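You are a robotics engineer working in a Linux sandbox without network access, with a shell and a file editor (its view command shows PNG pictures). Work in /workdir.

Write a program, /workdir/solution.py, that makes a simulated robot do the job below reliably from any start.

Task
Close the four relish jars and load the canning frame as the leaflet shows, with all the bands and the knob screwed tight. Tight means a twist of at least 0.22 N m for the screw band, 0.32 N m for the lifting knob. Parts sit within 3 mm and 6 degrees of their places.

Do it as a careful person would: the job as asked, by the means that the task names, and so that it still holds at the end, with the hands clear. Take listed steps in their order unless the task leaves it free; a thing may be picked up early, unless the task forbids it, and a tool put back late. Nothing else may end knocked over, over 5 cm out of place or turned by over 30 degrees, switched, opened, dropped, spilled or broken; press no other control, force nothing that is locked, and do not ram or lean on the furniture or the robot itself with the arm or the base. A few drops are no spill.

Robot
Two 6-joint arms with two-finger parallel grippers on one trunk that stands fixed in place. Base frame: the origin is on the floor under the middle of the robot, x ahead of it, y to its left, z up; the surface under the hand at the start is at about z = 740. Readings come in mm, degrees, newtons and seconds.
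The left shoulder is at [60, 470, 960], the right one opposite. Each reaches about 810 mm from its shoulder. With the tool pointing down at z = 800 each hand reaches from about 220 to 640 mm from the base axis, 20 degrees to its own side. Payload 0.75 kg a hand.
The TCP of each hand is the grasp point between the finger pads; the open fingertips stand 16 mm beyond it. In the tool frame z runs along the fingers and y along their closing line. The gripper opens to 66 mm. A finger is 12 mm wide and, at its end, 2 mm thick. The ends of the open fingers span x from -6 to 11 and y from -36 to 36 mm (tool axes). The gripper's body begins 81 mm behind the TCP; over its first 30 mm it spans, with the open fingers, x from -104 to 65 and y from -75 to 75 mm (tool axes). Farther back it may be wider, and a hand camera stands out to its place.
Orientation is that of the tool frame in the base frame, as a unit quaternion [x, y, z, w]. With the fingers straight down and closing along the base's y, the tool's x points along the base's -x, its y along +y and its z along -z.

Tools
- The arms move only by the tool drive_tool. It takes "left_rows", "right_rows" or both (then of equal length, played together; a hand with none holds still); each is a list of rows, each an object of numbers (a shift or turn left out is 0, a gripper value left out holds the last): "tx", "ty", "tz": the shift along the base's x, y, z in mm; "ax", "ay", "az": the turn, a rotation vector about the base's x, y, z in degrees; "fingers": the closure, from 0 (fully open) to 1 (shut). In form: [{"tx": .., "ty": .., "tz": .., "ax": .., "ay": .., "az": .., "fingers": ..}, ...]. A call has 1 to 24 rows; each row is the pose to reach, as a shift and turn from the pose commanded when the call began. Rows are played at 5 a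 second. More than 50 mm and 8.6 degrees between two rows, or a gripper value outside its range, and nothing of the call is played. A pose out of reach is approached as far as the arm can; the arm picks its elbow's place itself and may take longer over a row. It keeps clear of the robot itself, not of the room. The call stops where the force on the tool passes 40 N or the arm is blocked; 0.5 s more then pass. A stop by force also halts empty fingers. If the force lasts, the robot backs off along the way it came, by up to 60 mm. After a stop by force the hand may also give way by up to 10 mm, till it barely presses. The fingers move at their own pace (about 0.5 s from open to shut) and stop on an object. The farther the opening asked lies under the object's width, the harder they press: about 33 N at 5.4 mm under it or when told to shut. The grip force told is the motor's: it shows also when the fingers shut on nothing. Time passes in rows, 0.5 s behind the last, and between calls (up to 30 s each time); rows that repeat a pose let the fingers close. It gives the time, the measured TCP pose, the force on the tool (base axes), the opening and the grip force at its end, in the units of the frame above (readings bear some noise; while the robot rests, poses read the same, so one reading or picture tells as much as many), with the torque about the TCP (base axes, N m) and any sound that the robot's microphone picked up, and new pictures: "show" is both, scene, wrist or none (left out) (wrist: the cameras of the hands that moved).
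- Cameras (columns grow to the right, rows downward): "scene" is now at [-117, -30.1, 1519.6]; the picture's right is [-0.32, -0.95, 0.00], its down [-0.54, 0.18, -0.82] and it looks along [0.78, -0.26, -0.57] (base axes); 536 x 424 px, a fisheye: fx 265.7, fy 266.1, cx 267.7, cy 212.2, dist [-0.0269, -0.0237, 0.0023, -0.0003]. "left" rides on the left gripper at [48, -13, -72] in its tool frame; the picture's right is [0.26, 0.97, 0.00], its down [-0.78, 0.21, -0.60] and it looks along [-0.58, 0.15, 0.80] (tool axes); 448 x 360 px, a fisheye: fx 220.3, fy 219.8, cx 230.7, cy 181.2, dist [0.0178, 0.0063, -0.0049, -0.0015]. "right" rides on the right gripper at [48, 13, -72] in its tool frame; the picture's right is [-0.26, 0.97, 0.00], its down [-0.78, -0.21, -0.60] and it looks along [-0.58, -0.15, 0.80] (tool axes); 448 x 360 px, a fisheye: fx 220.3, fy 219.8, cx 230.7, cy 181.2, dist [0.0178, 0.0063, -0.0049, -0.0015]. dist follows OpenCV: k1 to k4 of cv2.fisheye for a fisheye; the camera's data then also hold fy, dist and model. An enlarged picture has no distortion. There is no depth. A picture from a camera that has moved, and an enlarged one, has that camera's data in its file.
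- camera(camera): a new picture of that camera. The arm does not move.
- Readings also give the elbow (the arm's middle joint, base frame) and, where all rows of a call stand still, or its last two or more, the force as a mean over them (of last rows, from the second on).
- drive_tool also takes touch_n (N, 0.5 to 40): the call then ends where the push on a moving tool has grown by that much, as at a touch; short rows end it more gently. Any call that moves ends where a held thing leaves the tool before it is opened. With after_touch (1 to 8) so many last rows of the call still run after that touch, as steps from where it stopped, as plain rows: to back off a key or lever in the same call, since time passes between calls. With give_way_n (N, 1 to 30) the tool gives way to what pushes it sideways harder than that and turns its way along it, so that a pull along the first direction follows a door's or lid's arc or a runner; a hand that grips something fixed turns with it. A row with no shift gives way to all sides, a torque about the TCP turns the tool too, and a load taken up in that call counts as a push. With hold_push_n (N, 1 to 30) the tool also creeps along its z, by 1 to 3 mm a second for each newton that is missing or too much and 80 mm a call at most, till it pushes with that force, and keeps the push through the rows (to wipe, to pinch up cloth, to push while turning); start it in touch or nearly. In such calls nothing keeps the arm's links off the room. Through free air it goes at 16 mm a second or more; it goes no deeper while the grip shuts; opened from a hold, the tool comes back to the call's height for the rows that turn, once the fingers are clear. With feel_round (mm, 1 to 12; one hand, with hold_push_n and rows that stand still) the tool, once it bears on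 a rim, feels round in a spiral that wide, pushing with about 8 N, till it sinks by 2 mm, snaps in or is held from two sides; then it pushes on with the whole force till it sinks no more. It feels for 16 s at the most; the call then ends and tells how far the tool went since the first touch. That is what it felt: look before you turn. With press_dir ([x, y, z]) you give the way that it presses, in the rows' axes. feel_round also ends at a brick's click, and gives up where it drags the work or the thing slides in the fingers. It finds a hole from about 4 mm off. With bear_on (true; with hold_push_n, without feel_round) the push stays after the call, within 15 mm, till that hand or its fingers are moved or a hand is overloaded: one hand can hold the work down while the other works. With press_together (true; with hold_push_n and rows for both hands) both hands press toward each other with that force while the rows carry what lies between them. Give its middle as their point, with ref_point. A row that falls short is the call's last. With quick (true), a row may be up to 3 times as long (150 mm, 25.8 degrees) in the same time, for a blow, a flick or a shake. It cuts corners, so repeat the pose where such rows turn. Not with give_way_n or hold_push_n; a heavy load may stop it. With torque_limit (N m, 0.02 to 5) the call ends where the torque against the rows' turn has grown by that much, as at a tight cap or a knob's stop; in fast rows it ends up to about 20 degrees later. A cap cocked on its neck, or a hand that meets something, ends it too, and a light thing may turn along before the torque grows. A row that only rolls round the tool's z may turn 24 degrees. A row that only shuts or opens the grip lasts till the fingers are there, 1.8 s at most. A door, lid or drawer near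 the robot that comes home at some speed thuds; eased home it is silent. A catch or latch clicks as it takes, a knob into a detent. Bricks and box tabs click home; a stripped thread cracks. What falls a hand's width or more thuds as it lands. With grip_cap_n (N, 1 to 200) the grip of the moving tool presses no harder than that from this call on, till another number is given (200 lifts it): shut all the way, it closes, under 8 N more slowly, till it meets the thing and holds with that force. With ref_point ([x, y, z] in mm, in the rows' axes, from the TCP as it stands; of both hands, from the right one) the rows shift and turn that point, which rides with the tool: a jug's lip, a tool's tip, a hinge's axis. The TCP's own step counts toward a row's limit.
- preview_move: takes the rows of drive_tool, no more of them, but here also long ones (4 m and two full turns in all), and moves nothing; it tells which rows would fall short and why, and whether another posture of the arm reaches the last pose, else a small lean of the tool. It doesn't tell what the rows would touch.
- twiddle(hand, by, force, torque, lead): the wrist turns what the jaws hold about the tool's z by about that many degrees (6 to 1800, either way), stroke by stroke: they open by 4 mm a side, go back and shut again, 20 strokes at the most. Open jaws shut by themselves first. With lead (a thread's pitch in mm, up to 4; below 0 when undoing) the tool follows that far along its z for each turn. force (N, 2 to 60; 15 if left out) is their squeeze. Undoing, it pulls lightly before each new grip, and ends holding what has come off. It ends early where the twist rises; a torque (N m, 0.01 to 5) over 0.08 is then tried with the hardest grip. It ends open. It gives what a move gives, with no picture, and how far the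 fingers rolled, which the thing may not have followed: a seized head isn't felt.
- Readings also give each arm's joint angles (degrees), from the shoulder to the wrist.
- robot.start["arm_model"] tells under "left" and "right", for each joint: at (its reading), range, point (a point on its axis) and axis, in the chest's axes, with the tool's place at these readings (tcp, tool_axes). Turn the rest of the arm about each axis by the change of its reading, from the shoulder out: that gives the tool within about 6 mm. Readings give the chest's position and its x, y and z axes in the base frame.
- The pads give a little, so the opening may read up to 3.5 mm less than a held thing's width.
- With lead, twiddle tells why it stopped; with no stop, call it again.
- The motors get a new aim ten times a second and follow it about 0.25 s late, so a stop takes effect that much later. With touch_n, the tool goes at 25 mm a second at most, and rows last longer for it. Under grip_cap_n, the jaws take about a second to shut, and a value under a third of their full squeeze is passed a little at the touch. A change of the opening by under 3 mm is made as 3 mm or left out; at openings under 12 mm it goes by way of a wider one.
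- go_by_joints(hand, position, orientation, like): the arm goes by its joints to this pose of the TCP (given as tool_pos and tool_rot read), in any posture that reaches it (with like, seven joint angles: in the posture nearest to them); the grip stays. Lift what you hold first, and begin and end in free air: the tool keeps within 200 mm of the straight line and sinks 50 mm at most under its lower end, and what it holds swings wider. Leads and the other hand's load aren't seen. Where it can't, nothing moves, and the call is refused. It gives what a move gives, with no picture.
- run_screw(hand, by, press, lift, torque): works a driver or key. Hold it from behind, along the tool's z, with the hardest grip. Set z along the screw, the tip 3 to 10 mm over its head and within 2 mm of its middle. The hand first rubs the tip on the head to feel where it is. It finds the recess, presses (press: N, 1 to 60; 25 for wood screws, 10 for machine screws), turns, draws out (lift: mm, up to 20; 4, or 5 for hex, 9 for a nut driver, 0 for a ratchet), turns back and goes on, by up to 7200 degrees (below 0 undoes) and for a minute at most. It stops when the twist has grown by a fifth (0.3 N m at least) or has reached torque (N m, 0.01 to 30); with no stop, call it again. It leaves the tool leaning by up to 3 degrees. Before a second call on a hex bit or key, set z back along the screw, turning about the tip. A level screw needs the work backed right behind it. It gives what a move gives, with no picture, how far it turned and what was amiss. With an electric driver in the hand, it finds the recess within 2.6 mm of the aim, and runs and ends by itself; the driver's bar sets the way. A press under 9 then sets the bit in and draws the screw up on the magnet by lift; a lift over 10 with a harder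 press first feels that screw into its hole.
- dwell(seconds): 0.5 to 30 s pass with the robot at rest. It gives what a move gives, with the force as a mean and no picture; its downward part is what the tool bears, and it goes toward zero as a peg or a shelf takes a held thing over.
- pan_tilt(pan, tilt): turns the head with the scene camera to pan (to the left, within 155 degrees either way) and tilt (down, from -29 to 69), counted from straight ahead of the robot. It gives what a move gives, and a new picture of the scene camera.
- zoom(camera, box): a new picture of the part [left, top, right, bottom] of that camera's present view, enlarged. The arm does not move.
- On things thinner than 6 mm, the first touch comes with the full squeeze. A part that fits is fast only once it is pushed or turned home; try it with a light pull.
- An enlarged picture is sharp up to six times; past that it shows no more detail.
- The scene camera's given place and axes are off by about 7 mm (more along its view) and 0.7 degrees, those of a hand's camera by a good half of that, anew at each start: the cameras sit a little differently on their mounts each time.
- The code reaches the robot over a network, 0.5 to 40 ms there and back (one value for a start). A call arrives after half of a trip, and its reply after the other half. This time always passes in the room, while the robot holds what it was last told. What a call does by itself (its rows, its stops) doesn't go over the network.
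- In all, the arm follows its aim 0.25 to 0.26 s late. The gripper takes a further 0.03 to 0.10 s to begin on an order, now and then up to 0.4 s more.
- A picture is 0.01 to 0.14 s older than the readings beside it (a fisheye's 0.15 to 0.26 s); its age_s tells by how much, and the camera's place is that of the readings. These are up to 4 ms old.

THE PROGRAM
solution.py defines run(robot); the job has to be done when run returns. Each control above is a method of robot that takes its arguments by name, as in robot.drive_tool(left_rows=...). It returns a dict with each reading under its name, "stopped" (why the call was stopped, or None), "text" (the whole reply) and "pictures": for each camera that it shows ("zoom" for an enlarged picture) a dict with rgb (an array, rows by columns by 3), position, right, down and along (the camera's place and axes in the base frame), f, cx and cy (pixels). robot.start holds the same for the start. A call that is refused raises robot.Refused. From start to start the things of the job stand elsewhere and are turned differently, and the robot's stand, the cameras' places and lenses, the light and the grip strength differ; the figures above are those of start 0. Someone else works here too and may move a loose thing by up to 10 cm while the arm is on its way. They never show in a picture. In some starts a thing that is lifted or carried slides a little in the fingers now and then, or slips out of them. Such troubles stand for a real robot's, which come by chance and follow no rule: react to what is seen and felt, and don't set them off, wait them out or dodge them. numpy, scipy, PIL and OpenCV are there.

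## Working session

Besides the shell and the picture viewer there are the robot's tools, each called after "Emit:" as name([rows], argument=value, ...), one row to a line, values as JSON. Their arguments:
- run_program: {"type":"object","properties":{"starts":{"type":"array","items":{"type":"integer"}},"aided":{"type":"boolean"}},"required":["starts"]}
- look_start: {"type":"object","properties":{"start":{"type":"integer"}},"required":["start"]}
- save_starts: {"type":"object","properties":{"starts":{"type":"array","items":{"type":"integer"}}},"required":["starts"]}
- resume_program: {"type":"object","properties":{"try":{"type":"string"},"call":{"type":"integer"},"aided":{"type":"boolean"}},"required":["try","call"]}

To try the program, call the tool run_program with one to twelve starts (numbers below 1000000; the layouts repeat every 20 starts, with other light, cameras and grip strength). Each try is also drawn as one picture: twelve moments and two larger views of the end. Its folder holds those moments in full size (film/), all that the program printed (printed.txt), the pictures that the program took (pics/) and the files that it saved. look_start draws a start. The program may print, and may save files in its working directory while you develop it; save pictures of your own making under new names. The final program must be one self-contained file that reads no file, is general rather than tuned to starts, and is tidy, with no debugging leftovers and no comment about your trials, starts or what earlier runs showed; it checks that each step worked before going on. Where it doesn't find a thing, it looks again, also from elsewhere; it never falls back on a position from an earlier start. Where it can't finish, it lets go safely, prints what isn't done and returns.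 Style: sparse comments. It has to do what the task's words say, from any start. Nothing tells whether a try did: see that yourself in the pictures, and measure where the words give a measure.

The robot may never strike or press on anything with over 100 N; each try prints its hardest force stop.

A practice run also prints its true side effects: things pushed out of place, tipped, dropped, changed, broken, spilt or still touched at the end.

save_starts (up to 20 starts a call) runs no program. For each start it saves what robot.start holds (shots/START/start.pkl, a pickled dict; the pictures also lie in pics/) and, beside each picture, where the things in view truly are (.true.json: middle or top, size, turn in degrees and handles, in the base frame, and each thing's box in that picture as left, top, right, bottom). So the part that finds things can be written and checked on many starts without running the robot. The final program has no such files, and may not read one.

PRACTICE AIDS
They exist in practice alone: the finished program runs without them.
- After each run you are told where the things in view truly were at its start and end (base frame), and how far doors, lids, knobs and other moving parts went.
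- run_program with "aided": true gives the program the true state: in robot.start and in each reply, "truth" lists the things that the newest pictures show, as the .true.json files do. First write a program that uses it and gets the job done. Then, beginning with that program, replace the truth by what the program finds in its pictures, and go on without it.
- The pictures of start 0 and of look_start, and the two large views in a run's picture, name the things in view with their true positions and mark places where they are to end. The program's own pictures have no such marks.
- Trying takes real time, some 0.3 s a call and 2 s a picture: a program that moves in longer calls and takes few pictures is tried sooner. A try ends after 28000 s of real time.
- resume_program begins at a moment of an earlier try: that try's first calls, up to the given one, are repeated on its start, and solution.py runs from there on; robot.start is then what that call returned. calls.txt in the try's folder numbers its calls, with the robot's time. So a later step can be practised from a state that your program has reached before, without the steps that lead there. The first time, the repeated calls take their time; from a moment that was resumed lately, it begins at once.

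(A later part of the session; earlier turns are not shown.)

```bash
cd /workdir && cat src/g_job.py; cat dev/devlib.py
```

```text
# ---------------------------------------------------------------- the steps of the leaflet

ORDER = ("plate", "jar", "ring", "lid", "band", "cross", "knob")
LEVELS = {"plate": 6, "jar": 6, "ring": 78, "lid": 76, "band": 71.5, "cross": 90.5, "knob": 108.5}
HOLES = PITCH * np.array([(1, 1), (1, -1), (-1, 1), (-1, -1)])
LOOKOUTS = [((-28, 0, 0), 0), ((-10, 40, 0), 20), ((-10, -40, 0), 20), ((0, 0, 0), 0), ((30, 0, 0), 20)]
STROKE = 160


def across(off):
    """The facings at which the fingers close about along this direction."""
    return [bearing(off) + turn + slant for turn in (90, -90) for slant in (0, 12, -12)]


class Job(Handler):
    def seat(self, kind, on, aside=(0, 0)):
        """Where the underside of a part belongs."""
        return apply(on.pose, (*aside, 0)) * (1, 1, 0) + (TABLE + LEVELS[kind]) * UP

    def bare_jar(self, kind):
        return next(jar for jar in self.of("jar") if all(p.on is not jar for p in self.of(kind)))

    def candidates(self, kind, near=None):
        """The loose parts of a kind, the nearest to the frame or to this point first."""
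        if not self.loose(kind):
            self.search_by_hand(kind)
        if not self.loose(kind):
            raise Trouble(f"a {kind} is missing")
        near = self.one("base").at if near is None else near
        return sorted(self.loose(kind), key=lambda p: norm(p.at - near))

    def place_of(self, part):
        if part.kind == "jar":
            nearest = lambda on: min((self.seat("jar", on, hole) for hole in HOLES), key=lambda p: norm(p - part.at))
            return (nearest(part.on) + nearest(part.on.on)) / 2
        return self.seat(part.kind, part.on)

    def attach(self, part, on, above=0.0):
        part.on, part.level = on, TABLE + LEVELS[part.kind] + above
        part.pose = upright(part.pose, part.level)

    def detach(self, part):
        """Counts a part as loose again, so that it is taken and placed anew."""
        part.on, part.level = None, part.at[2]
        raise Trouble(f"the {part.kind} does not sit as it should")

    def sight_from(self, poses, sight):
        """Looks from one pose after another, till what is sought shows."""
        trouble = Trouble("there is no place to look from")
        for T in poses:
            self.travel(self.left, T)
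            try:
                return sight()
            except Trouble as unseen:
                trouble = unseen
        raise trouble

    def bring(self, seat, entry, sight, yaw=None, R=None):
        """Holds the part just over its seat, having seen both from aside and from there."""
        arm = self.left
        free = R is None
        if free:
            poses = placings(arm.grip, seat() + 5 * UP, yaw and yaw())
            _, k = self.best(arm, poses, hand_points(HOLDS[arm.held.kind].opening), slack=.5,
                             carry=Carry(arm.held, arm.grip, arm.pose))
            if k is None:
                raise Trouble(f"the {arm.held.kind} can't be placed as it is held")
            R = poses[k][:3, :3]

        def pose(height):
            turn = yaw_of(frame(R=R) @ arm.grip)
            turn += wrap(yaw() - turn, 90) if yaw else 0
            if free:
                return standing(*seat() + height * UP, turn) @ inv(arm.grip)
            return frame(seat() + height * UP - R @ arm.grip[:3, 3], R)

        high = max(entry + 28, CRUISE - 15 - seat()[2])
        spots = [arm.drawn_in(frame(R @ aside * (1, 1, 0)) @ pose(high + rise)) for aside, rise in LOOKOUTS]
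        spots = [T for T in spots if self.passable(arm, [T], arm.points(), 8)]
        self.sight_from(spots[:3], lambda: (self.check_grip(arm), sight(14, 5)))
        arm.follow(arm.path(arm.pose, pose(high), 15) + arm.path(pose(high), pose(entry + 13), 12))
        with suppress(Trouble):
            sight(0, 1)
        arm.move(pose(entry + 9), 5)
        return apply(pose(0), arm.tip)

    def insert(self, point, entry, spacing, bite=4.0):
        """Lowers the held part till it is in by so much; where it meets a rim, it tries the nearest spot that is left."""
        arm, tried, drift = self.left, [], np.zeros(3)
        spots = sorted(square_grid(4 * spacing, spacing / 4), key=norm)
        for _ in range(20):
            spot = next(s for s in spots if all(norm(s - other) > .8 * spacing for other in tried))
            arm.settle(point + spot + (entry + (13 if tried else 6)) * UP, .35 * spacing, 4.5, 5)
            arm.lower(point + spot - drift + (entry - bite - 1) * UP, 2.5, 2.5)
            note("peck", arm.held.kind, spot[:2], arm.at - point, arm.force)
            tried.append((arm.at - point) * (1, 1, 0))
            if arm.at[2] < point[2] + entry - bite:
                return point + tried[-1]
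            drift = np.clip(drift + .4 * (tried[-1] - spot), -2, 2)
            arm.move(up(arm.pose, 15), 6)
        raise Trouble(f"the {arm.held.kind} does not go in")

    def push_home(self, point, within=3.5):
        arm = self.left
        for attempt in range(6):
            arm.lower(point - 5 * UP, 3, 3)
            note("home", arm.held.kind, arm.at - point, arm.force)
            if arm.at[2] < point[2] + within:
                return arm.bear(1)
            arm.bear(7)
            arm.wiggle(3 + attempt)
        raise Trouble(f"the {arm.held.kind} does not go down")

    def leave(self, on, height, above=0.0):
        arm, part = self.left, self.left.held
        self.release(arm)
        self.attach(part, on, above)
        arm.move(up(arm.pose, height), 10)

    def hover(self, point, opening, facings=FACINGS, x=3.0):
        """The easiest upright pose with the fingertips round a point."""
        poses = [frame(point - pointing(f) @ (x, 0, 16), pointing(f)) for f in facings]
        _, k = self.best(self.left, poses, hand_points(opening)[hand_points(opening)[:, 2] < 0])
        if k is None:
            raise Trouble("the frame is out of the left hand's reach")
        return poses[k]

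    def compare(self, part, root, spread, radius=None):
        """Measures a part against what bears it, in one picture; tells whether it was seen."""
        arm, before = self.left, [p.pose for p in self.parts]
        point = part.at + .6 * part.shape.height * UP
        view = arm.hide_fingers(arm.picture(point, radius or 1.5 * part.shape.radius + 10), arm.gap)
        self.shift(part, frame(seek([view], self.stack(part), self.parts, 7)))
        if self.measure([view], root, 2.5, freed=(part, spread)) > .4:
            return True
        for other, pose in zip(self.parts, before):
            other.pose = pose
        return False

    def misfit(self, part, radius=None):
        """How far a part is off its place, and its axis; one that is not there is given up for lost."""
        for attempt in range(2):
            root = part.on if part.on.kind == "jar" else self.one("base")
            if self.compare(part, root, (3, 3, 3, 7, 7, 5), radius):
                off = part.at - self.place_of(part)
                note("sits", part.kind, off, part.pose[:2, 2] * 57.3)
                return off, part.pose[:3, 2]
            self.view_from_above(part, 60 + 60 * attempt)
            self.look_at_frame(self.left, 16)
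        self.parts.remove(part)
        raise Trouble(f"the {part.kind} is not on the {part.on.kind}")

    def askew(self, part):
        return wrap(yaw_of(part.pose) - yaw_of(part.on.pose) - 45 * (part.kind == "cross"), 90)

    def confirm(self, part, aside, rise, tilt, radius=None):
        off, _ = self.misfit(part, radius)
        if norm(off[:2]) > aside or off[2] > rise or tilt_of(part.pose) > tilt:
            self.detach(part)
        part.pose = upright(part.pose, part.level)

    def sight_frame(self, half, aside):
        self.look_at_frame(self.left, half, aside)

    def sight_jar(self, jar):
        return lambda half, aside: self.look(self.left, jar, half, aside, jar.at + 78 * UP, 48)

    def sight_post(self, half, aside):
        base = self.one("base")
        self.look(self.left, base, half, aside, base.at + 95 * UP, 75)

    def place_plate(self):
        arm, base, plate = self.left, self.one("base"), self.candidates("plate")[0]
        if norm((plate.at - base.at)[:2]) > 150:
            self.drag(25)
        seat, yaw = lambda: self.seat("plate", base), lambda: yaw_of(base.pose)
        self.fetch([plate], seat(), yaw(), 50, 90)
        for _ in range(3):
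            point = self.insert(self.bring(seat, 90, self.sight_frame, yaw), 86, 2.2, 10)
            self.push_home(point, 16)
            if arm.at[2] < point[2] + 6:
                return self.leave(base, 90)
        raise Trouble("the plate's legs stand on the rim")

    def check_plate(self, plate):
        self.confirm(plate, 3.5, 7, 5)
        note("plate yaw", self.askew(plate))
        if abs(self.askew(plate)) > 6:
            self.detach(plate)
        plate.on.pose = standing(*plate.on.at, yaw_of(plate.on.pose) + self.askew(plate))

    def place_jar(self):
        arm, plate = self.left, self.one("plate")
        self.drag(40)
        holes = [h for h in HOLES if all(norm(jar.at - self.seat("jar", plate, h)) > 20 for jar in self.of("jar"))]
        hole = min(holes, key=lambda h: norm(self.seat("jar", plate, h) - arm.shoulder))
        jars = self.candidates("jar", np.array([self.top[0, 0] + 150, plate.at[1] + 100, TABLE]))
        seat = lambda: self.seat("jar", plate, hole)
        self.fetch(jars, seat(), None, 0 if norm((seat() - arm.shoulder)[:2]) < 570 else 35)
        point = self.bring(seat, 24, self.sight_frame)
        self.push_home(self.insert(point, 24, 2.0, 7))
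        self.leave(plate, 60)

    def check_jar(self, jar):
        self.confirm(jar, 5, 6, 6, 75)

    def place_ring(self):
        """Hooks the ring's far side over the jar's lip and lets the near side down."""
        while self.drag(12):
            pass
        arm, jar = self.left, self.bare_jar("ring")
        seat = lambda: self.seat("ring", jar)
        self.fetch(self.candidates("ring"), seat() + 10 * UP)
        side = np.sign(arm.grip[1, 3])
        level = frame(arm.grip[:3, 3], pointing(0))
        poses = [T @ frame(R=rot((10 * side, 0, 0))) for T in placings(level, seat() + 15 * UP)]
        _, k = self.best(arm, poses, hand_points(14))
        if k is None:
            raise Trouble("the frame is out of the left hand's reach")
        R = poses[k][:3, :3]
        far = side * unit(R[:, 1] * (1, 1, 0))
        point = self.bring(lambda: seat() + 2 * far + 3.3 * UP, 6, self.sight_jar(jar), R=R)
        arm.settle(point + 12 * UP, .4, 4)
        arm.lower(point, 2, 2.5)
        note("ring down", arm.at - point, arm.force)
        arm.nudge(arm.steps_for(0, point - 3.5 * far - arm.at), 2)
        ring = arm.held
        self.release(arm, 14)
        self.attach(ring, jar)
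        ring.pose = frame(seat())
        arm.move(up(arm.pose, 25), 8)

    def view_from_above(self, part, height=30):
        T = self.hover(part.at + (part.shape.height + height) * UP, 60)
        self.move_near(frame(-20 * T[:3, 0]) @ T, 66)

    def move_near(self, T, opening):
        """Goes to a pose over the frame; directly if that is close by and clear."""
        arm = self.left
        path = arm.path(arm.pose, T, 12)
        if not arm.parked and norm(T[:3, 3] - arm.pose[:3, 3]) < 70 and arm.passes(path) and all(
                clearance(apply(X, hand_points(w)), self.parts, 4) > 3 for X in path for w in (round(arm.gap), opening)):
            arm.follow(path, fingers=1 - opening / 66)
        else:
            self.travel(arm, T, opening)

    def touch(self, point, opening, facings=FACINGS, x=3.0, stay=False):
        """Sets the fingertips down on something at about this point; tells how much higher that is."""
        arm = self.left
        self.move_near(up(self.hover(point, opening, facings, x), 16), opening)
        point = point - x * arm.pose[:3, 0]
        arm.settle(point + 14 * UP, .5, 4)
        arm.lower(point - 5 * UP, 2, 2.2)
        note("touch", arm.at - point, arm.force)
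        height = arm.at[2] - point[2]
        if not stay:
            arm.move(up(arm.pose, 20), 8)
        return height

    def pinch(self, point, off, wide, narrow):
        """Closes the fingers evenly round a point, along the line on which something lies off it."""
        arm = self.left
        self.move_near(up(self.hover(point, wide, across(off)), 22), wide)
        point = point - 3 * arm.pose[:3, 0]
        arm.settle(point + 18 * UP, .4, 4)
        if arm.lower(point, 2.5, 2.2) or arm.at[2] < point[2] + 2:
            arm.settle(point, .4, 4, 3)
            arm.set_fingers(narrow, 4)
            note("pinch", arm.at - point, arm.gap)
            arm.set_fingers(wide)
        arm.move(up(arm.pose, 24), 8)

    def check_ring(self, ring):
        jar = ring.on
        for _ in range(6):
            self.view_from_above(ring)
            off, axis = self.misfit(ring)
            if norm(off[:2]) < 1.0 and off[2] < 1.3 and norm(axis[:2]) < .04:
                return self.attach(ring, jar)
            if norm(off[:2]) > 9:
                break
            if norm(off[:2]) > 1.0:
                self.pinch(jar.at + 69 * UP, off, 60, 44)
            else:
                self.touch(jar.at + 76 * UP, 42, across(axis))
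        self.detach(ring)

    def place_lid(self):
        arm, jar = self.left, self.bare_jar("lid")
        seat = lambda: self.seat("lid", jar)
        self.fetch(self.candidates("lid"), seat() + 4 * UP, None, 25)
        point = self.bring(seat, 6, self.sight_jar(jar))
        arm.settle(point + 10 * UP, .35, 2.5)
        arm.lower(point, 2.5, 2.5)
        note("lid down", arm.at - point, arm.force)
        arm.bear(1)
        self.leave(jar, 20)

    def check_lid(self, lid):
        jar = lid.on
        for _ in range(4):
            self.view_from_above(lid)
            off, _ = self.misfit(lid)
            if norm(off[:2]) > 7:
                break
            if norm(off[:2]) > 2:
                self.pinch(self.place_of(lid) + 8 * UP, off, 62, 45)
            elif self.touch(self.place_of(lid) + 12 * UP, 24) < 1.8:
                return self.attach(lid, jar)
        self.detach(lid)

    def grip_to_turn(self, part):
        """Takes a band or the knob where it sits, with the wrist wound back."""
        arm, hold = self.left, HOLDS[part.kind]
        T = Grasp(bearing(part.at - arm.shoulder), 0, -STROKE).pose(part)
        self.move_near(up(T, 26), hold.opening - 3)
        (self.sight_jar(part.on) if part.kind == "band" else self.sight_post)(4, 2)
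        point = apply(Grasp(0).pose(part), arm.tip) * (1, 1, 0) + (part.level + hold.height + hold.depth - 16) * UP
        arm.settle(point + 22 * UP, .5, 5)
        arm.lower(point, 3, 3)
        arm.set_fingers(0, 4)
        note("regrip", part.kind, arm.at - point, arm.gap, part.at[2] - part.level)
        if not hold.fits(arm.gap):
            raise Trouble(f"the fingers missed the {part.kind}")

    def turn(self, part, press, limit, steps):
< truncated lines 329-338 >
...LEVELS[part.kind])

    def let_go(self, part):
        arm = self.left
        arm.bear(0)
        arm.set_fingers(HOLDS[part.kind].opening - 3)
        part.pose = upright(part.pose, part.level)
        arm.move(up(arm.pose, 24), 8)

    def place_band(self):
        arm, jar = self.left, self.bare_jar("band")
        seat = lambda: self.seat("band", jar)
        self.fetch(self.candidates("band"), seat() + 6 * UP, None, 25)
        point = self.insert(self.bring(seat, 16.5, self.sight_jar(jar)), 16.5, 1.4)
        for radius in 3, 4, 5:
            arm.lower(point, 2.5, 2.5)
            note("band down", arm.at - point, arm.force)
            if arm.at[2] < point[2] + 6.5:
                break
            arm.bear(7)
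            arm.wiggle(radius)
        arm.bear(1)
        self.leave(jar, 24, np.clip(arm.at[2] - point[2], 5, 12))

    def twist_band(self, band, side):
        """Turns the band by the fingertips on its top, pressing the jar down and against its hole so that it holds."""
        arm, twists = self.left, [0.0] * 3
        try:
            for k in range(20):
                x, y = arm.pose[:3, :2].T
                arm.load(31.5 * UP + (k > 1) * (7 * side * y + x * np.clip(arm.force @ x, -5, 5)), .6, 3.5 * (k > 3), .5)
                lever = (band.at - arm.at) / 1e3
                twists.append(arm.twist - max(0, np.cross(lever, arm.force)[2]))
                note("twist", lever * 1e3, arm.force, twists[-1])
                if np.mean(twists[-3:]) > .32 or norm(lever[:2]) > .008:
                    break
        except Trouble:
            arm.relax()
        arm.bear(1)
        arm.move(up(arm.pose, 20), 8)
        return max(np.convolve(twists, np.ones(3) / 3))

    def centre_jar(self, band):
        jar = band.on
        for _ in range(3):
            self.view_from_above(band)
            self.compare(jar, jar.on.on, (3, 3, .02, .02, .02, .1), 85)
            off = jar.at - self.place_of(jar)
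            note("centre", off, judge())
            if norm(off[:2]) < 1.2:
                return
            self.pinch(band.at - off * (1, 1, 0) + 7 * UP, off, 64, 48)
            self.shift(jar, frame(-off * (1, 1, 0)))

    def check_band(self, band):
        arm, jar, best = self.left, band.on, 0.0
        for attempt in range(8):
            for _ in range(0 if best > .15 else 2 if band.level > TABLE + LEVELS["band"] + 3 else 1):
                self.grip_to_turn(band)
                self.turn(band, 12, .2, 4)
                self.let_go(band)
            self.view_from_above(band)
            self.sight_jar(jar)(4, 2)
            height = self.touch(self.place_of(band) + 19 * UP, 45, [bearing(band.at - arm.shoulder) + 20], 1.5, True)
            self.attach(band, jar, max(0.0, height))
            if height > 2.5:
                arm.move(up(arm.pose, 20), 8)
                continue
            best = max(best, self.twist_band(band, (-1) ** attempt))
            note("tight", best)
            if best > max(.26, .3 - .01 * attempt):
                self.attach(band, jar)
                return self.centre_jar(band)
        raise Trouble("a band does not get tight")

    def place_cross(self):
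        base = self.one("base")
        seat, yaw = lambda: self.seat("cross", base), lambda: yaw_of(base.pose) + 45
        self.fetch(self.candidates("cross"), seat(), yaw(), 10)
        point = self.bring(seat, 27.5, self.sight_post, yaw)
        self.push_home(self.insert(point, 27.5, 2.8, 8))
        self.leave(base, 50)

    def check_cross(self, cross):
        self.confirm(cross, 3, 4, 5)
        note("cross yaw", self.askew(cross))
        if abs(self.askew(cross)) > 3.5:
            self.detach(cross)

    def place_knob(self):
        """Starts the knob on its thread, and lets go only once it holds against a light pull."""
        arm, base = self.left, self.one("base")
        seat = lambda: self.seat("knob", base)
        knob = self.fetch(self.candidates("knob"), seat() + 10 * UP)
        for peck in [np.zeros(3)] + [heading(a) for a in range(0, 360, 60)]:
            point = self.bring(seat, 9.5, self.sight_post, R=pointing(bearing(base.at - arm.shoulder), 0, -STROKE))
            arm.settle(point + 1.3 * peck + 14 * UP, .3, 2.5)
            note("checkpoint", "knob")
            arm.lower(point + 1.3 * peck, 2, 2.5)
            note("knob down", arm.at - point, arm.force)
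            self.turn(knob, 6, .4, 4)
            if arm.held_down():
                arm.bear(0)
                self.leave(base, 24, 4)
                knob.pose = frame(seat() + 4 * UP)
                return
        raise Trouble("the knob does not take the thread")

    def check_knob(self, knob):
        arm = self.left
        for _ in range(12):
            self.grip_to_turn(knob)
            self.turn(knob, 12, .4, 8)
            twist = arm.twist
            if twist > .4:
                arm.load(12 * UP, .6, 8)
                twist = arm.twist
            note("tight", twist, knob.level - TABLE)
            self.let_go(knob)
            if twist > .4:
                return
        raise Trouble("the knob does not get tight")

    def recover(self):
        """Frees the hands, and looks at the table afresh."""
        for arm in self.arms:
            if not arm.parked:
                arm.relax()
                if arm.held and arm.gap > 1.5:
                    self.set_down(arm)
                elif arm.squeeze > 5:
                    arm.held = None
                    arm.set_fingers(min(66, arm.gap + 12))
                arm.held = None
        self.survey()

    def begin(self):
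        for arm in self.arms:
            self.park(arm)
        self.head.face_table(50)
        tiles = self.survey(("jar", "band", "knob", "ring", "lid"))
        self.calibrate(tiles)
        self.take_stock(tiles)
        self.calibrate(tiles + self.look_round(self.right) + self.look_round(self.left))
        self.survey()
        for arm in self.arms:
            self.feel_table(arm)

    def advance(self, kind):
        part = next((p for p in self.of(kind) if p.on and not p.done), None)
        if part is None:
            getattr(self, f"place_{kind}")()
        else:
            getattr(self, f"check_{kind}")(part)
            part.done = True
            note("checkpoint", kind + str(sum(p.done for p in self.of(kind))))

    def work(self):
        for kind in ORDER:
            setbacks, upset = 0, False
            while sum(p.done for p in self.of(kind)) < self.COUNTS[kind]:
                try:
                    if upset:
                        self.recover()
                    upset = False
                    self.advance(kind)
                except Trouble as trouble:
                    note("trouble", trouble)
                    setbacks, upset = setbacks + 1, True
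                    if setbacks > 12:
                        raise
        self.survey()


import pickle, os, time, base64, traceback, copy
np.set_printoptions(precision=1,suppress=True,linewidth=200)
KIND={'canning frame base':'base','jar spacer plate':'plate','corn relish jar':'jar','sealing ring':'ring','jar lid':'lid','hold-down cross':'cross','screw band':'band','lifting knob':'knob'}
class Spy:
    def __init__(s,r): s.r=r; s.n=0; s.start=r.start; s.Refused=r.Refused; s.last=r.start; s.truth=r.start.get('truth'); s.clock=0
    def __getattr__(s,name):
        f=getattr(s.r,name)
        def g(**k):
            rep=f(**k); s.n+=1; s.last=rep; s.clock=rep.get('clock',s.clock)
            if rep.get('truth'): s.truth=rep['truth']
            if rep.get('stopped') or rep.get('sound'): log('STOP',rep.get('stopped'),rep.get('sound'))
            return rep
        return g
G={'troubles':0,'max':3,'stop':None}
class Halt(Exception): pass
def log(*a):
    with open('log.txt','a') as f: print(f'[{G["spy"].n}]',*[round(x,2) if isinstance(x,float) else x for x in a],file=f)
def tr(kind,at):
    c=[t for t in G['spy'].truth or [] if KIND.get(t['name'])==kind]
    return min(c,key=lambda t:norm(t['centre'][:2]-at[:2])) if c else None
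def err(p):
    t=tr(p.kind,p.at)
    if not t or norm(t['centre'][:2]-p.at[:2])>45+90*(p.kind=='base'): return ''
    return f"err {apply(p.pose,(0,0,p.shape.height/2))-t['centre']} tilt {tilt_of(p.pose):.0f}/{t['tilt']}"+(f" yaw {wrap(yaw_of(p.pose)-t['yaw']-45*(p.kind=='cross'),90):.1f}" if p.kind in SQUARE else '')
def draw(view,outlines,name):
    im=np.clip(view.rgb*110,0,255).astype(np.uint8)[...,::-1].copy()
    im[view.clear==0]=im[view.clear==0]//4*3+np.uint8([30,0,30])
    for o in outlines:
        if not len(o) or o.view is not view: continue
        P,uv,n,g=o.project(); _,_,off,cl=o.measure(4)
        for p,f,c in zip(uv,off,cl):
            cv2.circle(im,(int(p[0]*16),int(p[1]*16)),14,(0,255,0) if abs(f)<1.5 and c>.3 else (255,0,255),-1,cv2.LINE_AA,4)
    cv2.putText(im,f'{G["spy"].n} {name}',(4,14),0,.5,(0,255,255),1)
    os.makedirs('dbg',exist_ok=True); cv2.imwrite(f'dbg/{G["spy"].n:04d}_{name}.jpg',im,[cv2.IMWRITE_JPEG_QUALITY,88])
def note(tag,*a):
    if tag in('measure','grip'):
        part,loose,O,views,share=a
        if len(views)>1 or views[0].q is None: return
        draw(views[0],O,f'{tag}_{part.kind}'); h=views[0].owner.held
        log(tag,part.kind,f'{share:.2f}',offset(part.pose,loose[part][0])[[0,1,2,5]],err(part),*(['| held',f'{agreement(O,[h]):.2f}',offset(h.pose,loose[h][0])[:3],err(h)] if h in loose and tag!='grip' else []),*([inv(views[0].owner.pose)[:3]@part.pose[:,3]] if tag=='grip' else []))
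    elif tag=='checkpoint':
        checkpoint(G['job'],a[0])
        if a[0]==G['stop']: raise Halt()
    elif tag=='trouble':
        log('TROUBLE',a[0],[f'{f.name}' for f in traceback.extract_tb(a[0].__traceback__)][2:]); G['troubles']+=1; print(G['spy'].n,'trouble',a[0])
        if G['troubles']>=G['max']: raise Halt()
    else: log(tag,*a)
def checkpoint(b,tag):
    def plain(o): return {k:v for k,v in o.__dict__.items() if k not in('lens','held','robot','shape','on','bulk')}
    ix=lambda p: b.parts.index(p) if p in b.parts else None
    d=dict(arms=[plain(a) for a in b.arms],held=[ix(a.held) for a in b.arms],head=plain(b.head),job={k:v for k,v in b.__dict__.items() if k not in('robot','left','right','arms','head','parts')},
           parts=[plain(p) for p in b.parts],leaflet=[p.bulk.boxes[-1][:,1] for p in b.of('rails')],on=[ix(p.on) for p in b.parts],n=b.robot.n,lens=[{**o.lens.__dict__,'rgb':None,'clear':None} for o in (b.left,b.right,b.head)])
    os.makedirs('ck',exist_ok=True); pickle.dump(d,open(f'ck/{tag}.pkl','wb')); log('CHECKPOINT',tag,f'clock {b.robot.clock} real {time.time()-G["t0"]:.0f}'); G['last']=tag
    if tag[:4] in('band','cros','knob','end'): log('JUDGE',judge())
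def restore(robot,d):
    b=Job.__new__(Job); b.robot=robot; robot.n=d['n']; b.__dict__.update(d['job'])
    def new(c,x): o=c.__new__(c); o.__dict__.update(x); return o
    b.left,b.right=b.arms=tuple(new(Arm,x) for x in d['arms']); b.head=new(Head,d['head']); b.parts=[new(Part,{**Part(x['kind'],None).__dict__,**x}) for x in d['parts']]
    for e in d.get('leaflet',[]): b.one('rails').bulk=furniture(*e)
    for p,k in zip(b.parts,d['on']): p.on=None if k is None else b.parts[k]
    for o,l in zip((b.left,b.right,b.head),d['lens']): o.robot=robot; o.lens=new(View,l)
    for a,h in zip(b.arms,d['held']): a.held=None if h is None else b.parts[h]
    return b
_call=Arm.call
def traced(s,name,**k):
    rep=_call(s,name,**k); st=[f.name for f in traceback.extract_stack()[:-1]]; st=st[st.index('run')+1:] if 'run' in st else st
    G['pending']=(s,dict(n=s.robot.n,side=s.side,stack=st,clock=rep['clock'],q=s.q,raw=np.array(rep[s.side+'_joint angles'])[s.JOINTS],reading=s.reading,command=s.command,pose=s.pose,at=s.at,force=s.force,moment=s.moment,gap=s.gap,squeeze=s.squeeze,sense=s.sense,held=s.held and s.held.kind,sag=s.sag(s.pose),text=rep['text'].split('\n')[0][:0]+str(rep['stopped'] or rep['text'][-200:]).replace('\n',' ') if rep['stopped'] or 'out of reach' in rep['text'] else ''))
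    return rep
_drive=Arm.drive
def drive(s,*a,**k):
    try: return _drive(s,*a,**k)
    finally:
        if G.get('pending'):
            d=G.pop('pending')[1]; d['qc']=s.q_command
            with open('trace.pkl','ab') as f: pickle.dump(d,f)
            if d['text']: log('TEXT',d['text'])
Arm.call,Arm.drive=traced,drive
BLOB=None
def go(job): job.work()
def run(robot):
    robot=G['spy']=Spy(robot); G['t0']=time.time()
    job=G['job']=restore(robot,pickle.loads(base64.b64decode(BLOB))) if BLOB else Job(robot)
    try:
        if not BLOB:
            job.begin()
            for p in job.parts: log(p.kind,p.at,err(p))
            log('leaflet',job.one('rails').bulk.boxes[-1][:,1]); note('checkpoint','begun')
        go(job)
    except Halt: pass
    except Exception: log(traceback.format_exc()); print(traceback.format_exc()[-300:])
    print('last',G.get('last'),'real',round(time.time()-G['t0'])); checkpoint(job,'end')
def judge():
    T=G['spy'].truth or []; by=lambda k:[t for t in T if KIND.get(t['name'])==k]; c=lambda t:np.array(t['centre'],float); out=[]
    for ref in ('base','plate'):
        if by(ref):
            B=standing(*c(by(ref)[0]),by(ref)[0]['yaw']); rel=[apply(inv(B),c(j)) for j in by('jar')]
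            out.append(f"jars/{ref} "+' '.join(f"{norm(np.abs(r[:2])-41):.1f}" for r in rel if norm(r[:2])<70))
    if by('base'):
        b=by('base')[0]
        for k in ('plate','cross','knob'):
            for t in by(k):
                if norm((c(t)-c(b))[:2])<30: out.append(f"{k} {norm((c(t)-c(b))[:2]):.1f} z{c(t)[2]:.1f} t{t['tilt']} y{wrap(t['yaw']-b['yaw'],90):.0f}")
    for k in ('ring','lid','band'):
        s=[f"{norm((c(t)-c(j))[:2]):.1f}/z{c(t)[2]:.1f}/t{t['tilt']}"+(f"/a{wrap(t['yaw']-j['yaw']):.0f}" if k=='band' else '') for j in by('jar') for t in by(k) if norm((c(t)-c(j))[:2])<20]
        if s: out.append(k+' '+' '.join(s))
    return ' | '.join(out)
import zlib
_vinit=View.__init__
def vinit(s,picture,grey=None): _vinit(s,picture,grey); s.crc=zlib.crc32(np.ascontiguousarray(picture['rgb']).tobytes()); s.grey=grey
View.__init__=vinit
_fit=fit
def fit(views,loose,others=(),spans=(8,6,4,3,2,2)):
    if len(views)==1 and getattr(views[0],'q',None) is not None and all(isinstance(p,Part) and p.kind!='fingers' for p in loose):
        v=views[0]; P=list(loose)+[p for p in others if p not in loose]
        with open('fits.pkl','ab') as f: pickle.dump(dict(n=G['spy'].n,stack=[x.name for x in traceback.extract_stack()[-7:-1]],crc=v.crc,grey=v.grey,pose=v.pose,mask=zlib.compress(v.clear.tobytes()),spans=spans,
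            parts=[(p.kind,p.pose,p.level,P.index(p.on) if p.on in P else None) for p in P],loose=list(loose.values()),held=P.index(v.owner.held) if v.owner.held in P else None,tool=v.owner.pose,gap=v.owner.gap,
            truth=[{k:t[k] for k in('name','centre','yaw','tilt')} for t in G['spy'].truth or [] if t['name'] in KIND]),f)
    return _fit(views,loose,others,spans)
```

```bash
cd /workdir && sed -n 325,341p src/g_job.py; cat lg.sh; ls runs | tr '\n' ' ' | tail -c 900; echo; for r in runs/064_* runs/068_*; do echo "== $r"; grep -E "STOP|TROUBLE" $r/log.txt | cut -c1-170 | head -8; done
```

```text
        if not hold.fits(arm.gap):
            raise Trouble(f"the fingers missed the {part.kind}")

    def turn(self, part, press, limit, steps):
        """Turns what the fingers hold as far as the wrist goes, or till the twist passes a limit."""
        arm = self.left
        arm.bear(press)
        top = arm.at[2]
        for _ in range(steps):
            arm.load(press * UP, .6, 2 * STROKE / steps)
            note("turn", part.kind, arm.at - part.at, arm.force, arm.twist)
            if arm.twist > limit:
                break
        part.level = max(part.level - max(0.0, top - arm.at[2]), TABLE + LEVELS[part.kind])

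    def let_go(self, part):
        arm = self.left
#!/bin/bash
# lg.sh RUN [from] [to] [exclude]
for d in $( [ -d /workdir/runs/$1 ] && echo /workdir/runs/$1 || echo /workdir/runs/$1* ); do echo "== $d"; awk -F'[][]' -v a=${2:-48} -v b=${3:-99999} '($2>=a && $2<=b) || $0 !~ /^\[/' $d/log.txt | grep -Ev "${4:-^zzz}" | sed -E 's/Grasp\(facing=(np.int64\()?(-?[0-9]+)\)?, lean=([0-9.]+), roll=([0-9.-]+), side=([0-9.-]+)\)/G(\2,\3,\4,\5)/; s/  +/ /g; s/\[ /[/g; s/measure/m/; s/ tilt 0\/0//g' | cut -c1-190; done
rt2 027_start2 028_start2 029_start2 030_start2 031_start2 032_start2 033_start2 034_start2 035_start2 036_start2 037_start2 038_start2 039_start2 040_start2 041_start2 041_start7 042_start2 043_start2 044_start2 045_start2 046_start11 046_start2 046_start7 047_start2 048_start2 049_start2 050_start2 051_start2 052_start2 053_start2 054_start2 055_start2 056_start2 057_start2 058_start2 059_start2 060_start2 061_start2 062_start2 063_start0 063_start1 063_start10 063_start11 063_start14 063_start15 063_start18 063_start19 063_start3 063_start5 063_start7 063_start8 064_start0 064_start1 064_start12 064_start13 064_start16 064_start17 064_start2 064_start3 064_start4 064_start6 064_start8 064_start9 065_start17 066_start17 067_start17 068_start17 068_start20 068_start22 068_start25 068_start27 068_start28 068_start30 068_start31 068_start34 068_start35 068_start38 068_start39 069_start38 
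== runs/064_start0
[431] TROUBLE the fingers missed the ring ['place_ring', 'fetch', 'take', 'close_on']
[450] TROUBLE the fingers missed the ring ['place_ring', 'fetch', 'take', 'close_on']
[468] TROUBLE the fingers missed the ring ['place_ring', 'fetch', 'take', 'close_on']
[583] TROUBLE there is no free spot for the lid ['place_lid', 'fetch', 'set_down']
[584] TROUBLE there is no free spot for the lid ['set_down']
[585] TROUBLE there is no free spot for the lid ['set_down']
== runs/064_start1
[1494] STOP stopped in row 1 (left hand): the force on the tool passed its limit at 42 N (the readings are from after the stop); the commanded pose is now the measured on
== runs/064_start12
[1539] TROUBLE the fingers missed the cross ['place_cross', 'fetch', 'take', 'close_on']
== runs/064_start13
[174] TROUBLE the jar does not lie in the fingers as it should ['place_jar', 'fetch', 'take', 'check_grip']
[435] TROUBLE the ring is not where it was ['place_ring', 'fetch', 'take', 'close_on', '<lambda>', 'look']
[818] TROUBLE the lid does not sit as it should ['check_lid', 'detach']
== runs/064_start16
[273] TROUBLE the base is not where it was ['place_jar', 'drag', 'look_at_frame', 'look']
[708] STOP stopped in row 9 (right hand): the held thing left the tool; the commanded pose is now the measured one None
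[708] TROUBLE stopped in row 9 (right hand): the held thing left the tool; the commanded pose is now the measured one ['place_lid', 'fetch', 'set_down', 'travel', 'follow
[1474] STOP stopped in row 14 (right hand): the held thing left the tool; the commanded pose is now the measured one None
[1474] TROUBLE stopped in row 14 (right hand): the held thing left the tool; the commanded pose is now the measured one ['place_cross', 'fetch', 'set_down', 'travel', 'fo
== runs/064_start17
[95] TROUBLE the plate does not lie in the fingers as it should ['place_plate', 'fetch', 'take', 'check_grip']
[98] TROUBLE something lies on the free spot ['set_down']
[101] TROUBLE something lies on the free spot ['set_down']
[103] STOP stopped in row 16 (left hand): the held thing left the tool; the commanded pose is now the measured one None
[103] TROUBLE stopped in row 16 (left hand): the held thing left the tool; the commanded pose is now the measured one ['set_down', 'travel', 'follow', 'drive', 'drive']
[203] TROUBLE the plate does not sit as it should ['check_plate', 'detach']
[210] TROUBLE the plate is out of reach ['place_plate', 'fetch']
== runs/064_start2
[462] TROUBLE there is no free spot for the ring ['place_ring', 'fetch', 'set_down']
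[463] TROUBLE there is no free spot for the ring ['set_down']
[464] TROUBLE there is no free spot for the ring ['set_down']
[465] TROUBLE there is no free spot for the ring ['set_down']
[466] TROUBLE there is no free spot for the ring ['set_down']
[467] TROUBLE there is no free spot for the ring ['set_down']
== runs/064_start3
[179] TROUBLE the base is not where it was ['check_plate', 'misfit', 'look_at_frame', 'look']
[190] TROUBLE the base is not where it was ['check_plate', 'misfit', 'look_at_frame', 'look']
[201] TROUBLE the base is not where it was ['check_plate', 'misfit', 'look_at_frame', 'look']
[212] TROUBLE the base is not where it was ['check_plate', 'misfit', 'look_at_frame', 'look']
[223] TROUBLE the base is not where it was ['check_plate', 'misfit', 'look_at_frame', 'look']
[234] TROUBLE the base is not where it was ['check_plate', 'misfit', 'look_at_frame', 'look']
== runs/064_start4
[76] STOP stopped in row 6 (left hand): the held thing left the tool; the commanded pose is now the measured one None
[76] TROUBLE stopped in row 6 (left hand): the held thing left the tool; the commanded pose is now the measured one ['place_plate', 'bring', 'sight_from', 'travel', 'foll
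[419] STOP stopped in row 8 (left hand): the held thing left the tool; the commanded pose is now the measured one None
[419] TROUBLE stopped in row 8 (left hand): the held thing left the tool; the commanded pose is now the measured one ['place_ring', 'bring', 'sight_from', 'travel', 'foll
[448] TROUBLE the ring is not where it was ['place_ring', 'fetch', 'take', 'close_on', '<lambda>', 'look']
[842] TROUBLE the lid does not sit as it should ['check_lid', 'detach']
[1604] STOP stopped in row 22 (right hand): the held thing left the tool; the commanded pose is now the measured one None
[1604] TROUBLE stopped in row 22 (right hand): the held thing left the tool; the commanded pose is now the measured one ['place_cross', 'fetch', 'set_down', 'travel', 'fo
== runs/064_start6
[210] TROUBLE the plate does not go in ['place_plate', 'insert']
[1662] TROUBLE the fingers missed the cross ['place_cross', 'fetch', 'take', 'close_on']
== runs/064_start8
[385] STOP stopped in row 2 (left hand): the force on the tool passed its limit at 40 N (the readings are from after the stop); the commanded pose is now the measured one
[385] TROUBLE stopped in row 2 (left hand): the force on the tool passed its limit at 40 N (the readings are from after the stop); the commanded pose is now the measured 
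[405] STOP stopped in row 5 (left hand): the force on the tool passed its limit at 57 N (the readings are from after the stop); the commanded pose is now the measured one
[405] TROUBLE stopped in row 5 (left hand): the force on the tool passed its limit at 57 N (the readings are from after the stop); the commanded pose is now the measured 
[633] TROUBLE there is no free spot for the lid ['place_lid', 'fetch', 'set_down']
[634] TROUBLE there is no free spot for the lid ['set_down']
[635] TROUBLE there is no free spot for the lid ['set_down']
[636] TROUBLE there is no free spot for the lid ['set_down']
== runs/064_start9
[287] STOP stopped in row 6 (left hand): the held thing left the tool; the commanded pose is now the measured one None
[287] TROUBLE stopped in row 6 (left hand): the held thing left the tool; the commanded pose is now the measured one ['place_jar', 'bring', 'sight_from', 'travel', 'follo
[707] TROUBLE something lies on the free spot ['place_lid', 'fetch', 'set_down']
[708] TROUBLE there is no free spot for the lid ['set_down']
[709] TROUBLE there is no free spot for the lid ['set_down']
[710] TROUBLE there is no free spot for the lid ['set_down']
[711] TROUBLE there is no free spot for the lid ['set_down']
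== runs/068_start17
[95] STOP stopped in row 4 (left hand): the held thing left the tool; the commanded pose is now the measured one None
[95] TROUBLE stopped in row 4 (left hand): the held thing left the tool; the commanded pose is now the measured one ['place_plate', 'bring', 'sight_from', 'travel', 'foll
[219] STOP stopped in row 8 (left hand): the held thing left the tool; the commanded pose is now the measured one None
[219] TROUBLE stopped in row 8 (left hand): the held thing left the tool; the commanded pose is now the measured one ['place_jar', 'bring', 'sight_from', 'travel', 'follo
[370] TROUBLE a jar is missing ['place_jar', 'candidates']
[487] TROUBLE the jar is not where it was ['place_ring', 'bring', 'sight_from', 'sight_from', '<lambda>', '<lambda>', 'look']
[493] STOP stopped in row 1 (left hand): the held thing left the tool; the commanded pose is now the measured one None
[493] TROUBLE stopped in row 1 (left hand): the held thing left the tool; the commanded pose is now the measured one ['set_down', 'lower', 'nudge', 'drive', 'drive']
== runs/068_start20
[135] TROUBLE the base is not where it was ['place_jar', 'drag', 'look_at_frame', 'look']
[477] TROUBLE the fingers missed the ring ['place_ring', 'fetch', 'take', 'close_on']
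== runs/068_start22
== runs/068_start25
[308] TROUBLE the base is not where it was ['place_jar', 'drag', 'look_at_frame', 'look']
== runs/068_start27
[705] TROUBLE the lid does not sit as it should ['check_lid', 'detach']
[818] STOP stopped in row 1 (left hand): the force on the tool passed its limit at 40 N (the readings are from after the stop); the commanded pose is now the measured one
[818] TROUBLE stopped in row 1 (left hand): the force on the tool passed its limit at 40 N (the readings are from after the stop); the commanded pose is now the measured 
[1667] STOP stopped in row 5 (left hand): the held thing left the tool; the commanded pose is now the measured one None
[1667] TROUBLE stopped in row 5 (left hand): the held thing left the tool; the commanded pose is now the measured one ['place_cross', 'bring', 'sight_from', 'travel', 'fo
== runs/068_start28
[267] TROUBLE the base is not where it was ['place_jar', 'drag', 'look_at_frame', 'look']
[725] TROUBLE the lid does not sit as it should ['check_lid', 'detach']
[823] TROUBLE the lid does not sit as it should ['check_lid', 'detach']
== runs/068_start30
[422] TROUBLE the ring is not where it was ['place_ring', 'fetch', 'take', 'close_on', '<lambda>', 'look']
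[602] TROUBLE the lid does not lie in the fingers as it should ['place_lid', 'fetch', 'take', 'check_grip']
== runs/068_start31
[458] STOP stopped in row 1 (left hand): the held thing left the tool; the commanded pose is now the measured one None
[458] TROUBLE stopped in row 1 (left hand): the held thing left the tool; the commanded pose is now the measured one ['place_ring', 'fetch', 'set_down', 'lower', 'nudge',
[939] STOP stopped in row 1 (left hand): the force on the tool passed its limit at 42 N (the readings are from after the stop); the commanded pose is now the measured one
[1129] STOP stopped in row 1 (left hand): the force on the tool passed its limit at 44 N (the readings are from after the stop); the commanded pose is now the measured on
== runs/068_start34
[491] STOP stopped in row 1 (right hand): the held thing left the tool; the commanded pose is now the measured one None
[491] TROUBLE stopped in row 1 (right hand): the held thing left the tool; the commanded pose is now the measured one ['place_ring', 'fetch', 'set_down', 'lower', 'nudge'
== runs/068_start35
[456] STOP stopped in row 3 (left hand): the held thing left the tool; the commanded pose is now the measured one None
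[456] TROUBLE stopped in row 3 (left hand): the held thing left the tool; the commanded pose is now the measured one ['place_ring', 'fetch', 'take', 'move', 'follow', 'dr
== runs/068_start38
[77] TROUBLE a pose is out of reach ['place_plate', 'bring', 'sight_from', 'travel', 'follow', 'drive', 'drive']
[206] STOP stopped in row 4 (left hand): the held thing left the tool; the commanded pose is now the measured one None
[206] TROUBLE stopped in row 4 (left hand): the held thing left the tool; the commanded pose is now the measured one ['place_jar', 'bring', 'sight_from', 'travel', 'follo
[372] TROUBLE a jar is missing ['place_jar', 'candidates']
[407] TROUBLE a jar is missing ['place_jar', 'candidates']
[442] TROUBLE a jar is missing ['place_jar', 'candidates']
[603] TROUBLE the jar is not where it was ['place_ring', 'bring', 'sight_from', 'sight_from', '<lambda>', '<lambda>', 'look']
[659] TROUBLE the jar is not where it was ['place_ring', 'bring', 'sight_from', 'sight_from', '<lambda>', '<lambda>', 'look']
== runs/068_start39
[67] TROUBLE the base is not where it was ['place_plate', 'drag', 'close_on', '<lambda>', 'look_at_frame', 'look']
[829] TROUBLE the lid does not sit as it should ['check_lid', 'detach']
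```

```bash
cd /workdir && ./lg.sh 068_start20 108 150 'JUDGE|CHECK|STOP|TEXT'; ./lg.sh 068_start25 280 322 'JUDGE|CHECK|STOP|TEXT'; ./lg.sh 068_start28 240 280 'JUDGE|CHECK|STOP|TEXT';  ./lg.sh 068_start39 60 90 'JUDGE|CHECK|STOP|TEXT'
```

```text
== /workdir/runs/068_start20
[112] home plate [0.2 -0.1 0.6] [-4.2 3.7 5.4]
[118] m plate 0.79 [-0.9 0.9 1.5 1. ] err [6.8 3.7 1.5] yaw 0.4
[118] sits plate [-0.4 0.3 0.3] [-0. 0.1]
[118] plate yaw 0.95
[118] drag [562.2 26.3 740. ] [-10. 230. 0.] left G(-45,30,0,0) [array([-10., 230., 0.])]
[120] m base 0.85 [-0.5 0.6 0.7 -0.6] err [5.8 3.9 0.7] yaw 0.7
[122] m base 0.76 [0.1 0.1 0.5 -0.1] err [5.9 4. 0.5] yaw 0.6
[127] at grasp base G(-45,30,0,0) [0.3 0.1 0.4] [1.7 -1.2 2. ]
[130] dragged [-2.8 -3.5 -2.3] [2. -4.1 -5.2]
[131] dragged [-0.9 0.8 -2.1] [-0.8 -2.2 0.6]
[135] m base 0.36 [2.5 -1.7 1.2 -3.5] err [2.2 7.9 1.2] yaw 4.1
[135] TROUBLE the base is not where it was ['place_jar', 'drag', 'look_at_frame', 'look']
[142] stock [1, 4, 4, 1, 4, 1, 4, 1]
[142] fetch jar [530. 385.7 740. ] left True G(-15,0,0,0)
[145] m jar 0.85 [-0.2 -0.1 -0.2 -2. ] err [5.9 4.5 -0.7]
[147] m jar 0.86 [-0.2 -0.2 0.8 -0.6] err [5.6 4.3 0.3]
== /workdir/runs/068_start25
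[282] home jar [1.6 0.1 -0. ] [1.2 -0.5 12. ]
[287] m jar 0.85 [0.2 0.6 -0.7 -0.5] err [5. 3.7 -1.2]
[287] sits jar [0.3 -0.1 -0.7] [0.1 -0.6]
[287] drag [565.5 347.1 740. ] [-40. 90. 0.] left G(-15,0,0,0) [array([60, 60, 0]), array([-40., 90., 0.])]
[289] m base 0.80 [-1.5 0.6 -0.6 0.5] err [3. 3.7 -0.6] yaw -0.5
[291] m base 0.75 [0.3 -0.6 -0.4 0.1] err [3.2 3.1 -0.4] yaw -0.4
[297] at grasp base G(-15,0,0,0) [-0.2 -0.4 -0.2] [0.5 -0.1 2. ]
[299] dragged [-4.1 -11.9 -0.4] [-14.2 -3.3 1.2]
[303] dragged [0.7 4.7 -0.2] [-0.7 -2.7 -4. ]
[304] dragged [3. -1.6 -0.3] [10.8 -1.3 -3.2]
[304] dragged [3. -1.6 -0.3] [10.8 -1.3 -3.2]
[308] m base 0.12 [1.7 0.3 0.6 2.9] err [8.5 2.8 0.6] yaw -23.5
[308] TROUBLE the base is not where it was ['place_jar', 'drag', 'look_at_frame', 'look']
[315] stock [1, 4, 4, 1, 4, 1, 4, 1]
[315] fetch jar [615.8 604.6 740. ] left True G(15,0,0,0)
[318] m jar 0.92 [0.8 -0.3 -2.1 -2.7] err [5.5 3.2 -2.6]
[320] m jar 0.88 [-0.1 -0.2 -2.4 -1.7] err [5.4 3. -2.9]
== /workdir/runs/068_start28
[243] home jar [2. -1.1 1.2] [1.8 -0.3 7.5]
[247] m jar 0.76 [-0.7 1.3 2. -0. ] err [0.1 8.2 1.5]
[247] sits jar [0.9 0.4 -0. ] [-0.1 -0.3]
[247] drag [556.4 180.8 740. ] [-50. 150. 0.] left G(-30,10,0,0) [array([30, 0, 0]), array([-50., 150., 0.])]
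[249] m base 0.82 [-0.8 0. 0.7 0.3] err [-1.4 9.2 0.7] yaw 1.1
[251] m base 0.83 [0.2 -0.5 0.4 -0. ] err [-1.2 8.5 0.4] yaw 1.1
[256] at grasp base G(-30,10,0,0) [0.7 -0.3 0.2] [0.1 -1.3 0.3]
[258] dragged [-5.7 -5. -0.1] [-13.7 4. 0.8]
[259] dragged [-2.4 -3. -0. ] [-9.7 0.8 -5.5]
[261] dragged [0.1 -7.2 0.1] [6.9 -6.1 -3.3]
[263] dragged [-0.8 -2.8 -0.3] [3. -7.6 0.2]
[267] m base 0.34 [0.6 -1.2 0.5 -1.7] err [12.2 15.9 0.5] yaw 15.3
[267] TROUBLE the base is not where it was ['place_jar', 'drag', 'look_at_frame', 'look']
[274] stock [1, 4, 4, 1, 4, 1, 4, 1]
[274] fetch jar [733.1 315.1 740. ] left False G(-15,35,0,0)
[277] m jar 0.83 [0.1 -0.4 0.2 -3.4] err [-2. 10.6 -0.3]
[279] m jar 0.86 [0.3 -0.2 0.4 -2.3] err [-1.7 10.4 -0.1]
== /workdir/runs/068_start39
[60] table right [0.1 0.4 1.8] [-7.6 0.3 8.4]
[60] rails [379.7 101.9 740. ] 
[60] jar [435.4 385.5 740. ] err [3.4 8.5 -0.5]
[60] jar [510.5 499.9 740. ] err [3.5 8.9 -0.5]
[60] jar [529. 387.5 740. ] err [4. 8.5 -0.5]
[60] jar [624.4 450. 740. ] err [4.4 10. -0.5]
[60] band [453.7 -117.5 740. ] err [6.7 4.5 0.5]
[60] band [562.9 -278. 740. ] 
[60] band [572.2 -369.9 740. ] 
[60] band [421.7 -311.6 740. ] 
[60] knob [460.6 -477.7 740. ] 
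[60] ring [381.5 3. 746.9] err [6.5 4. -1.1]
[60] ring [384. 166.1 747.3] err [5. 6.1 -0.7]
[60] ring [377.9 70.4 747.8] err [5.9 5.4 -0.2]
[60] ring [353.5 265.2 743.1] err [4.2 6.5 -1. ] tilt 11/11
[60] lid [381.8 -98.1 740. ] err [6.8 3.9 0. ]
[60] lid [379.6 -201.8 740. ] err [6.6 2.2 -0. ]
[60] lid [453.7 -199.2 740. ] err [7.7 2.8 -0. ]
[60] lid [370.4 -411.1 740. ] err [8.4 0.9 0. ]
[60] base [517.2 28.5 740. ] err [7.2 5.5 0. ] yaw 0.1
[60] plate [553.4 237.9 740. ] err [4.4 6.9 0. ] yaw 0.8
[60] cross [574.9 -165.9 740. ] err [7.9 4.1 0. ] yaw -0.1
[60] leaflet [-295.3 142.7]
[60] drag [517.2 28.5 740. ] [-10. 30. 0.] left G(-45,20,0,0) [array([-10., 30., 0.])]
[65] m base 0.93 [-0.4 -0.2 2.6 0. ] err [6.7 8.6 2.6] yaw 0.2
[67] m base 0.05 [2. -0.7 0.3 -0. ] err [-40.2 34.9 0.3] yaw 0.2
[67] TROUBLE the base is not where it was ['place_plate', 'drag', 'close_on', '<lambda>', 'look_at_frame', 'look']
[74] stock [1, 4, 4, 1, 4, 1, 4, 1]
[74] drag [566.3 1.5 740. ] [-60. 50. 0.] left G(-45,35,0,0) [array([-60., 50., 0.])]
[77] m base 0.89 [-1.2 0.7 2.3 -0.1] err [7.1 8.5 2.3] yaw 0.8
[79] m base 0.82 [-0.6 0.8 2.5 -0.1] err [6.7 9.3 2.5] yaw 0.8
[86] at grasp base G(-45,35,0,0) [-0.5 -0.5 -0.5] [1.3 -1.2 1.1]
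[88] dragged [1. 0.7 -0.7] [5.6 -5.5 -0.7]
[88] dragged [1. 0.7 -0.7] [5.6 -5.5 -0.7]
```

```bash
cd /workdir && ./lg.sh 068_start27 668 716 'JUDGE|CHECK|STOP|TEXT'; ./lg.sh 068_start28 690 735 'JUDGE|CHECK|STOP|TEXT'; ./lg.sh 068_start28 790 826 'JUDGE|CHECK|STOP|TEXT';  ./lg.sh 068_start39 796 832 'JUDGE|CHECK|STOP|TEXT'
```

```text
== /workdir/runs/068_start27
[673] m lid 0.64 [-0.2 -0.4 -2.7 -2.4] err [0.1 -1.6 -2.7] tilt 1/0
[673] sits lid [-4. -1.6 -2.3] [1.4 0.2]
[688] pinch [0.3 -0. -0.9] 46.4
[692] m lid 0.52 [-0.2 -0.3 -0.7 0.3] err [-0.9 -1.8 -3. ] tilt 3/0
[692] sits lid [-5.4 -3.2 -2.9] [2.8 0.4]
[701] pinch [-0.1 -0.1 -0.9] 46.4
[705] m lid 0.52 [0.3 0. -0.1 -2.8] err [-0.7 -2.8 -3. ] tilt 2/0
[705] sits lid [-6. -4. -3.] [2.4 0.4]
[705] TROUBLE the lid does not sit as it should ['check_lid', 'detach']
[712] stock [1, 4, 4, 1, 4, 1, 4, 1]
[712] fetch lid [482.5 432.6 813. ] left True G(30,0,0,0)
[715] m lid 0.95 [-0.7 -0.2 3. 0. ] err [4.6 -0.9 -0.1]
== /workdir/runs/068_start28
[693] m lid 0.54 [-0.1 0.3 0.6 -2.4] err [-7.9 9. -0.9] tilt 3/0
[693] sits lid [-6.8 -0.8 -1. ] [1.2 -2.3]
[706] pinch [-0.1 -0.2 -0.6] 46.0
[710] m lid 0.57 [0.4 0.9 0.9 1.5] err [-7.6 8.9 -0.1] tilt 3/0
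[710] sits lid [-5.4 0.8 -0.3] [-0.5 -2.6]
[723] pinch [0.1 0.4 -0.2] 46.0
[725] TROUBLE the lid does not sit as it should ['check_lid', 'detach']
[732] stock [1, 4, 4, 1, 4, 1, 4, 1]
[732] fetch lid [456.2 301.7 815.7] left True G(-60,0,0,0)
[735] m lid 0.76 [0. 0.4 0.9 -0. ] err [-1.7 6.9 0.6]
== /workdir/runs/068_start28
[790] pinch [-0.1 0.3 0.2] 45.9
[794] m lid 0.63 [0.5 -0.4 0.4 3.9] err [-7.6 7. -0.2] tilt 6/0
[794] sits lid [-6.4 -0.2 -0.1] [-2.6 5.2]
[809] pinch [-0.4 0.1 -0.8] 46.0
[813] m lid 0.65 [-0.2 -0.2 0.7 -0.3] err [-7.8 6.9 0.5] tilt 7/0
[813] sits lid [-6.1 -0.1 0.5] [-3.4 6.2]
[821] pinch [0.1 -0.1 -0.9] 45.9
[823] TROUBLE the lid does not sit as it should ['check_lid', 'detach']
== /workdir/runs/068_start39
[806] pinch [0.9 -1.2 -0. ] 46.2
[810] m lid 0.50 [0.2 0.7 -0.3 -5. ] err [-2.5 7.5 -0.4] tilt 3/0
[810] sits lid [-6.4 -1.4 -0.3] [3. -0.1]
[825] pinch [-0.2 0.5 -1.1] 46.5
[829] m lid 0.51 [-0.7 0.1 0. -1.7] err [-3. 7.6 -0.3] tilt 4/0
[829] sits lid [-8.5 -3.5 -0.4] [4.3 -0.1]
[829] TROUBLE the lid does not sit as it should ['check_lid', 'detach']
```

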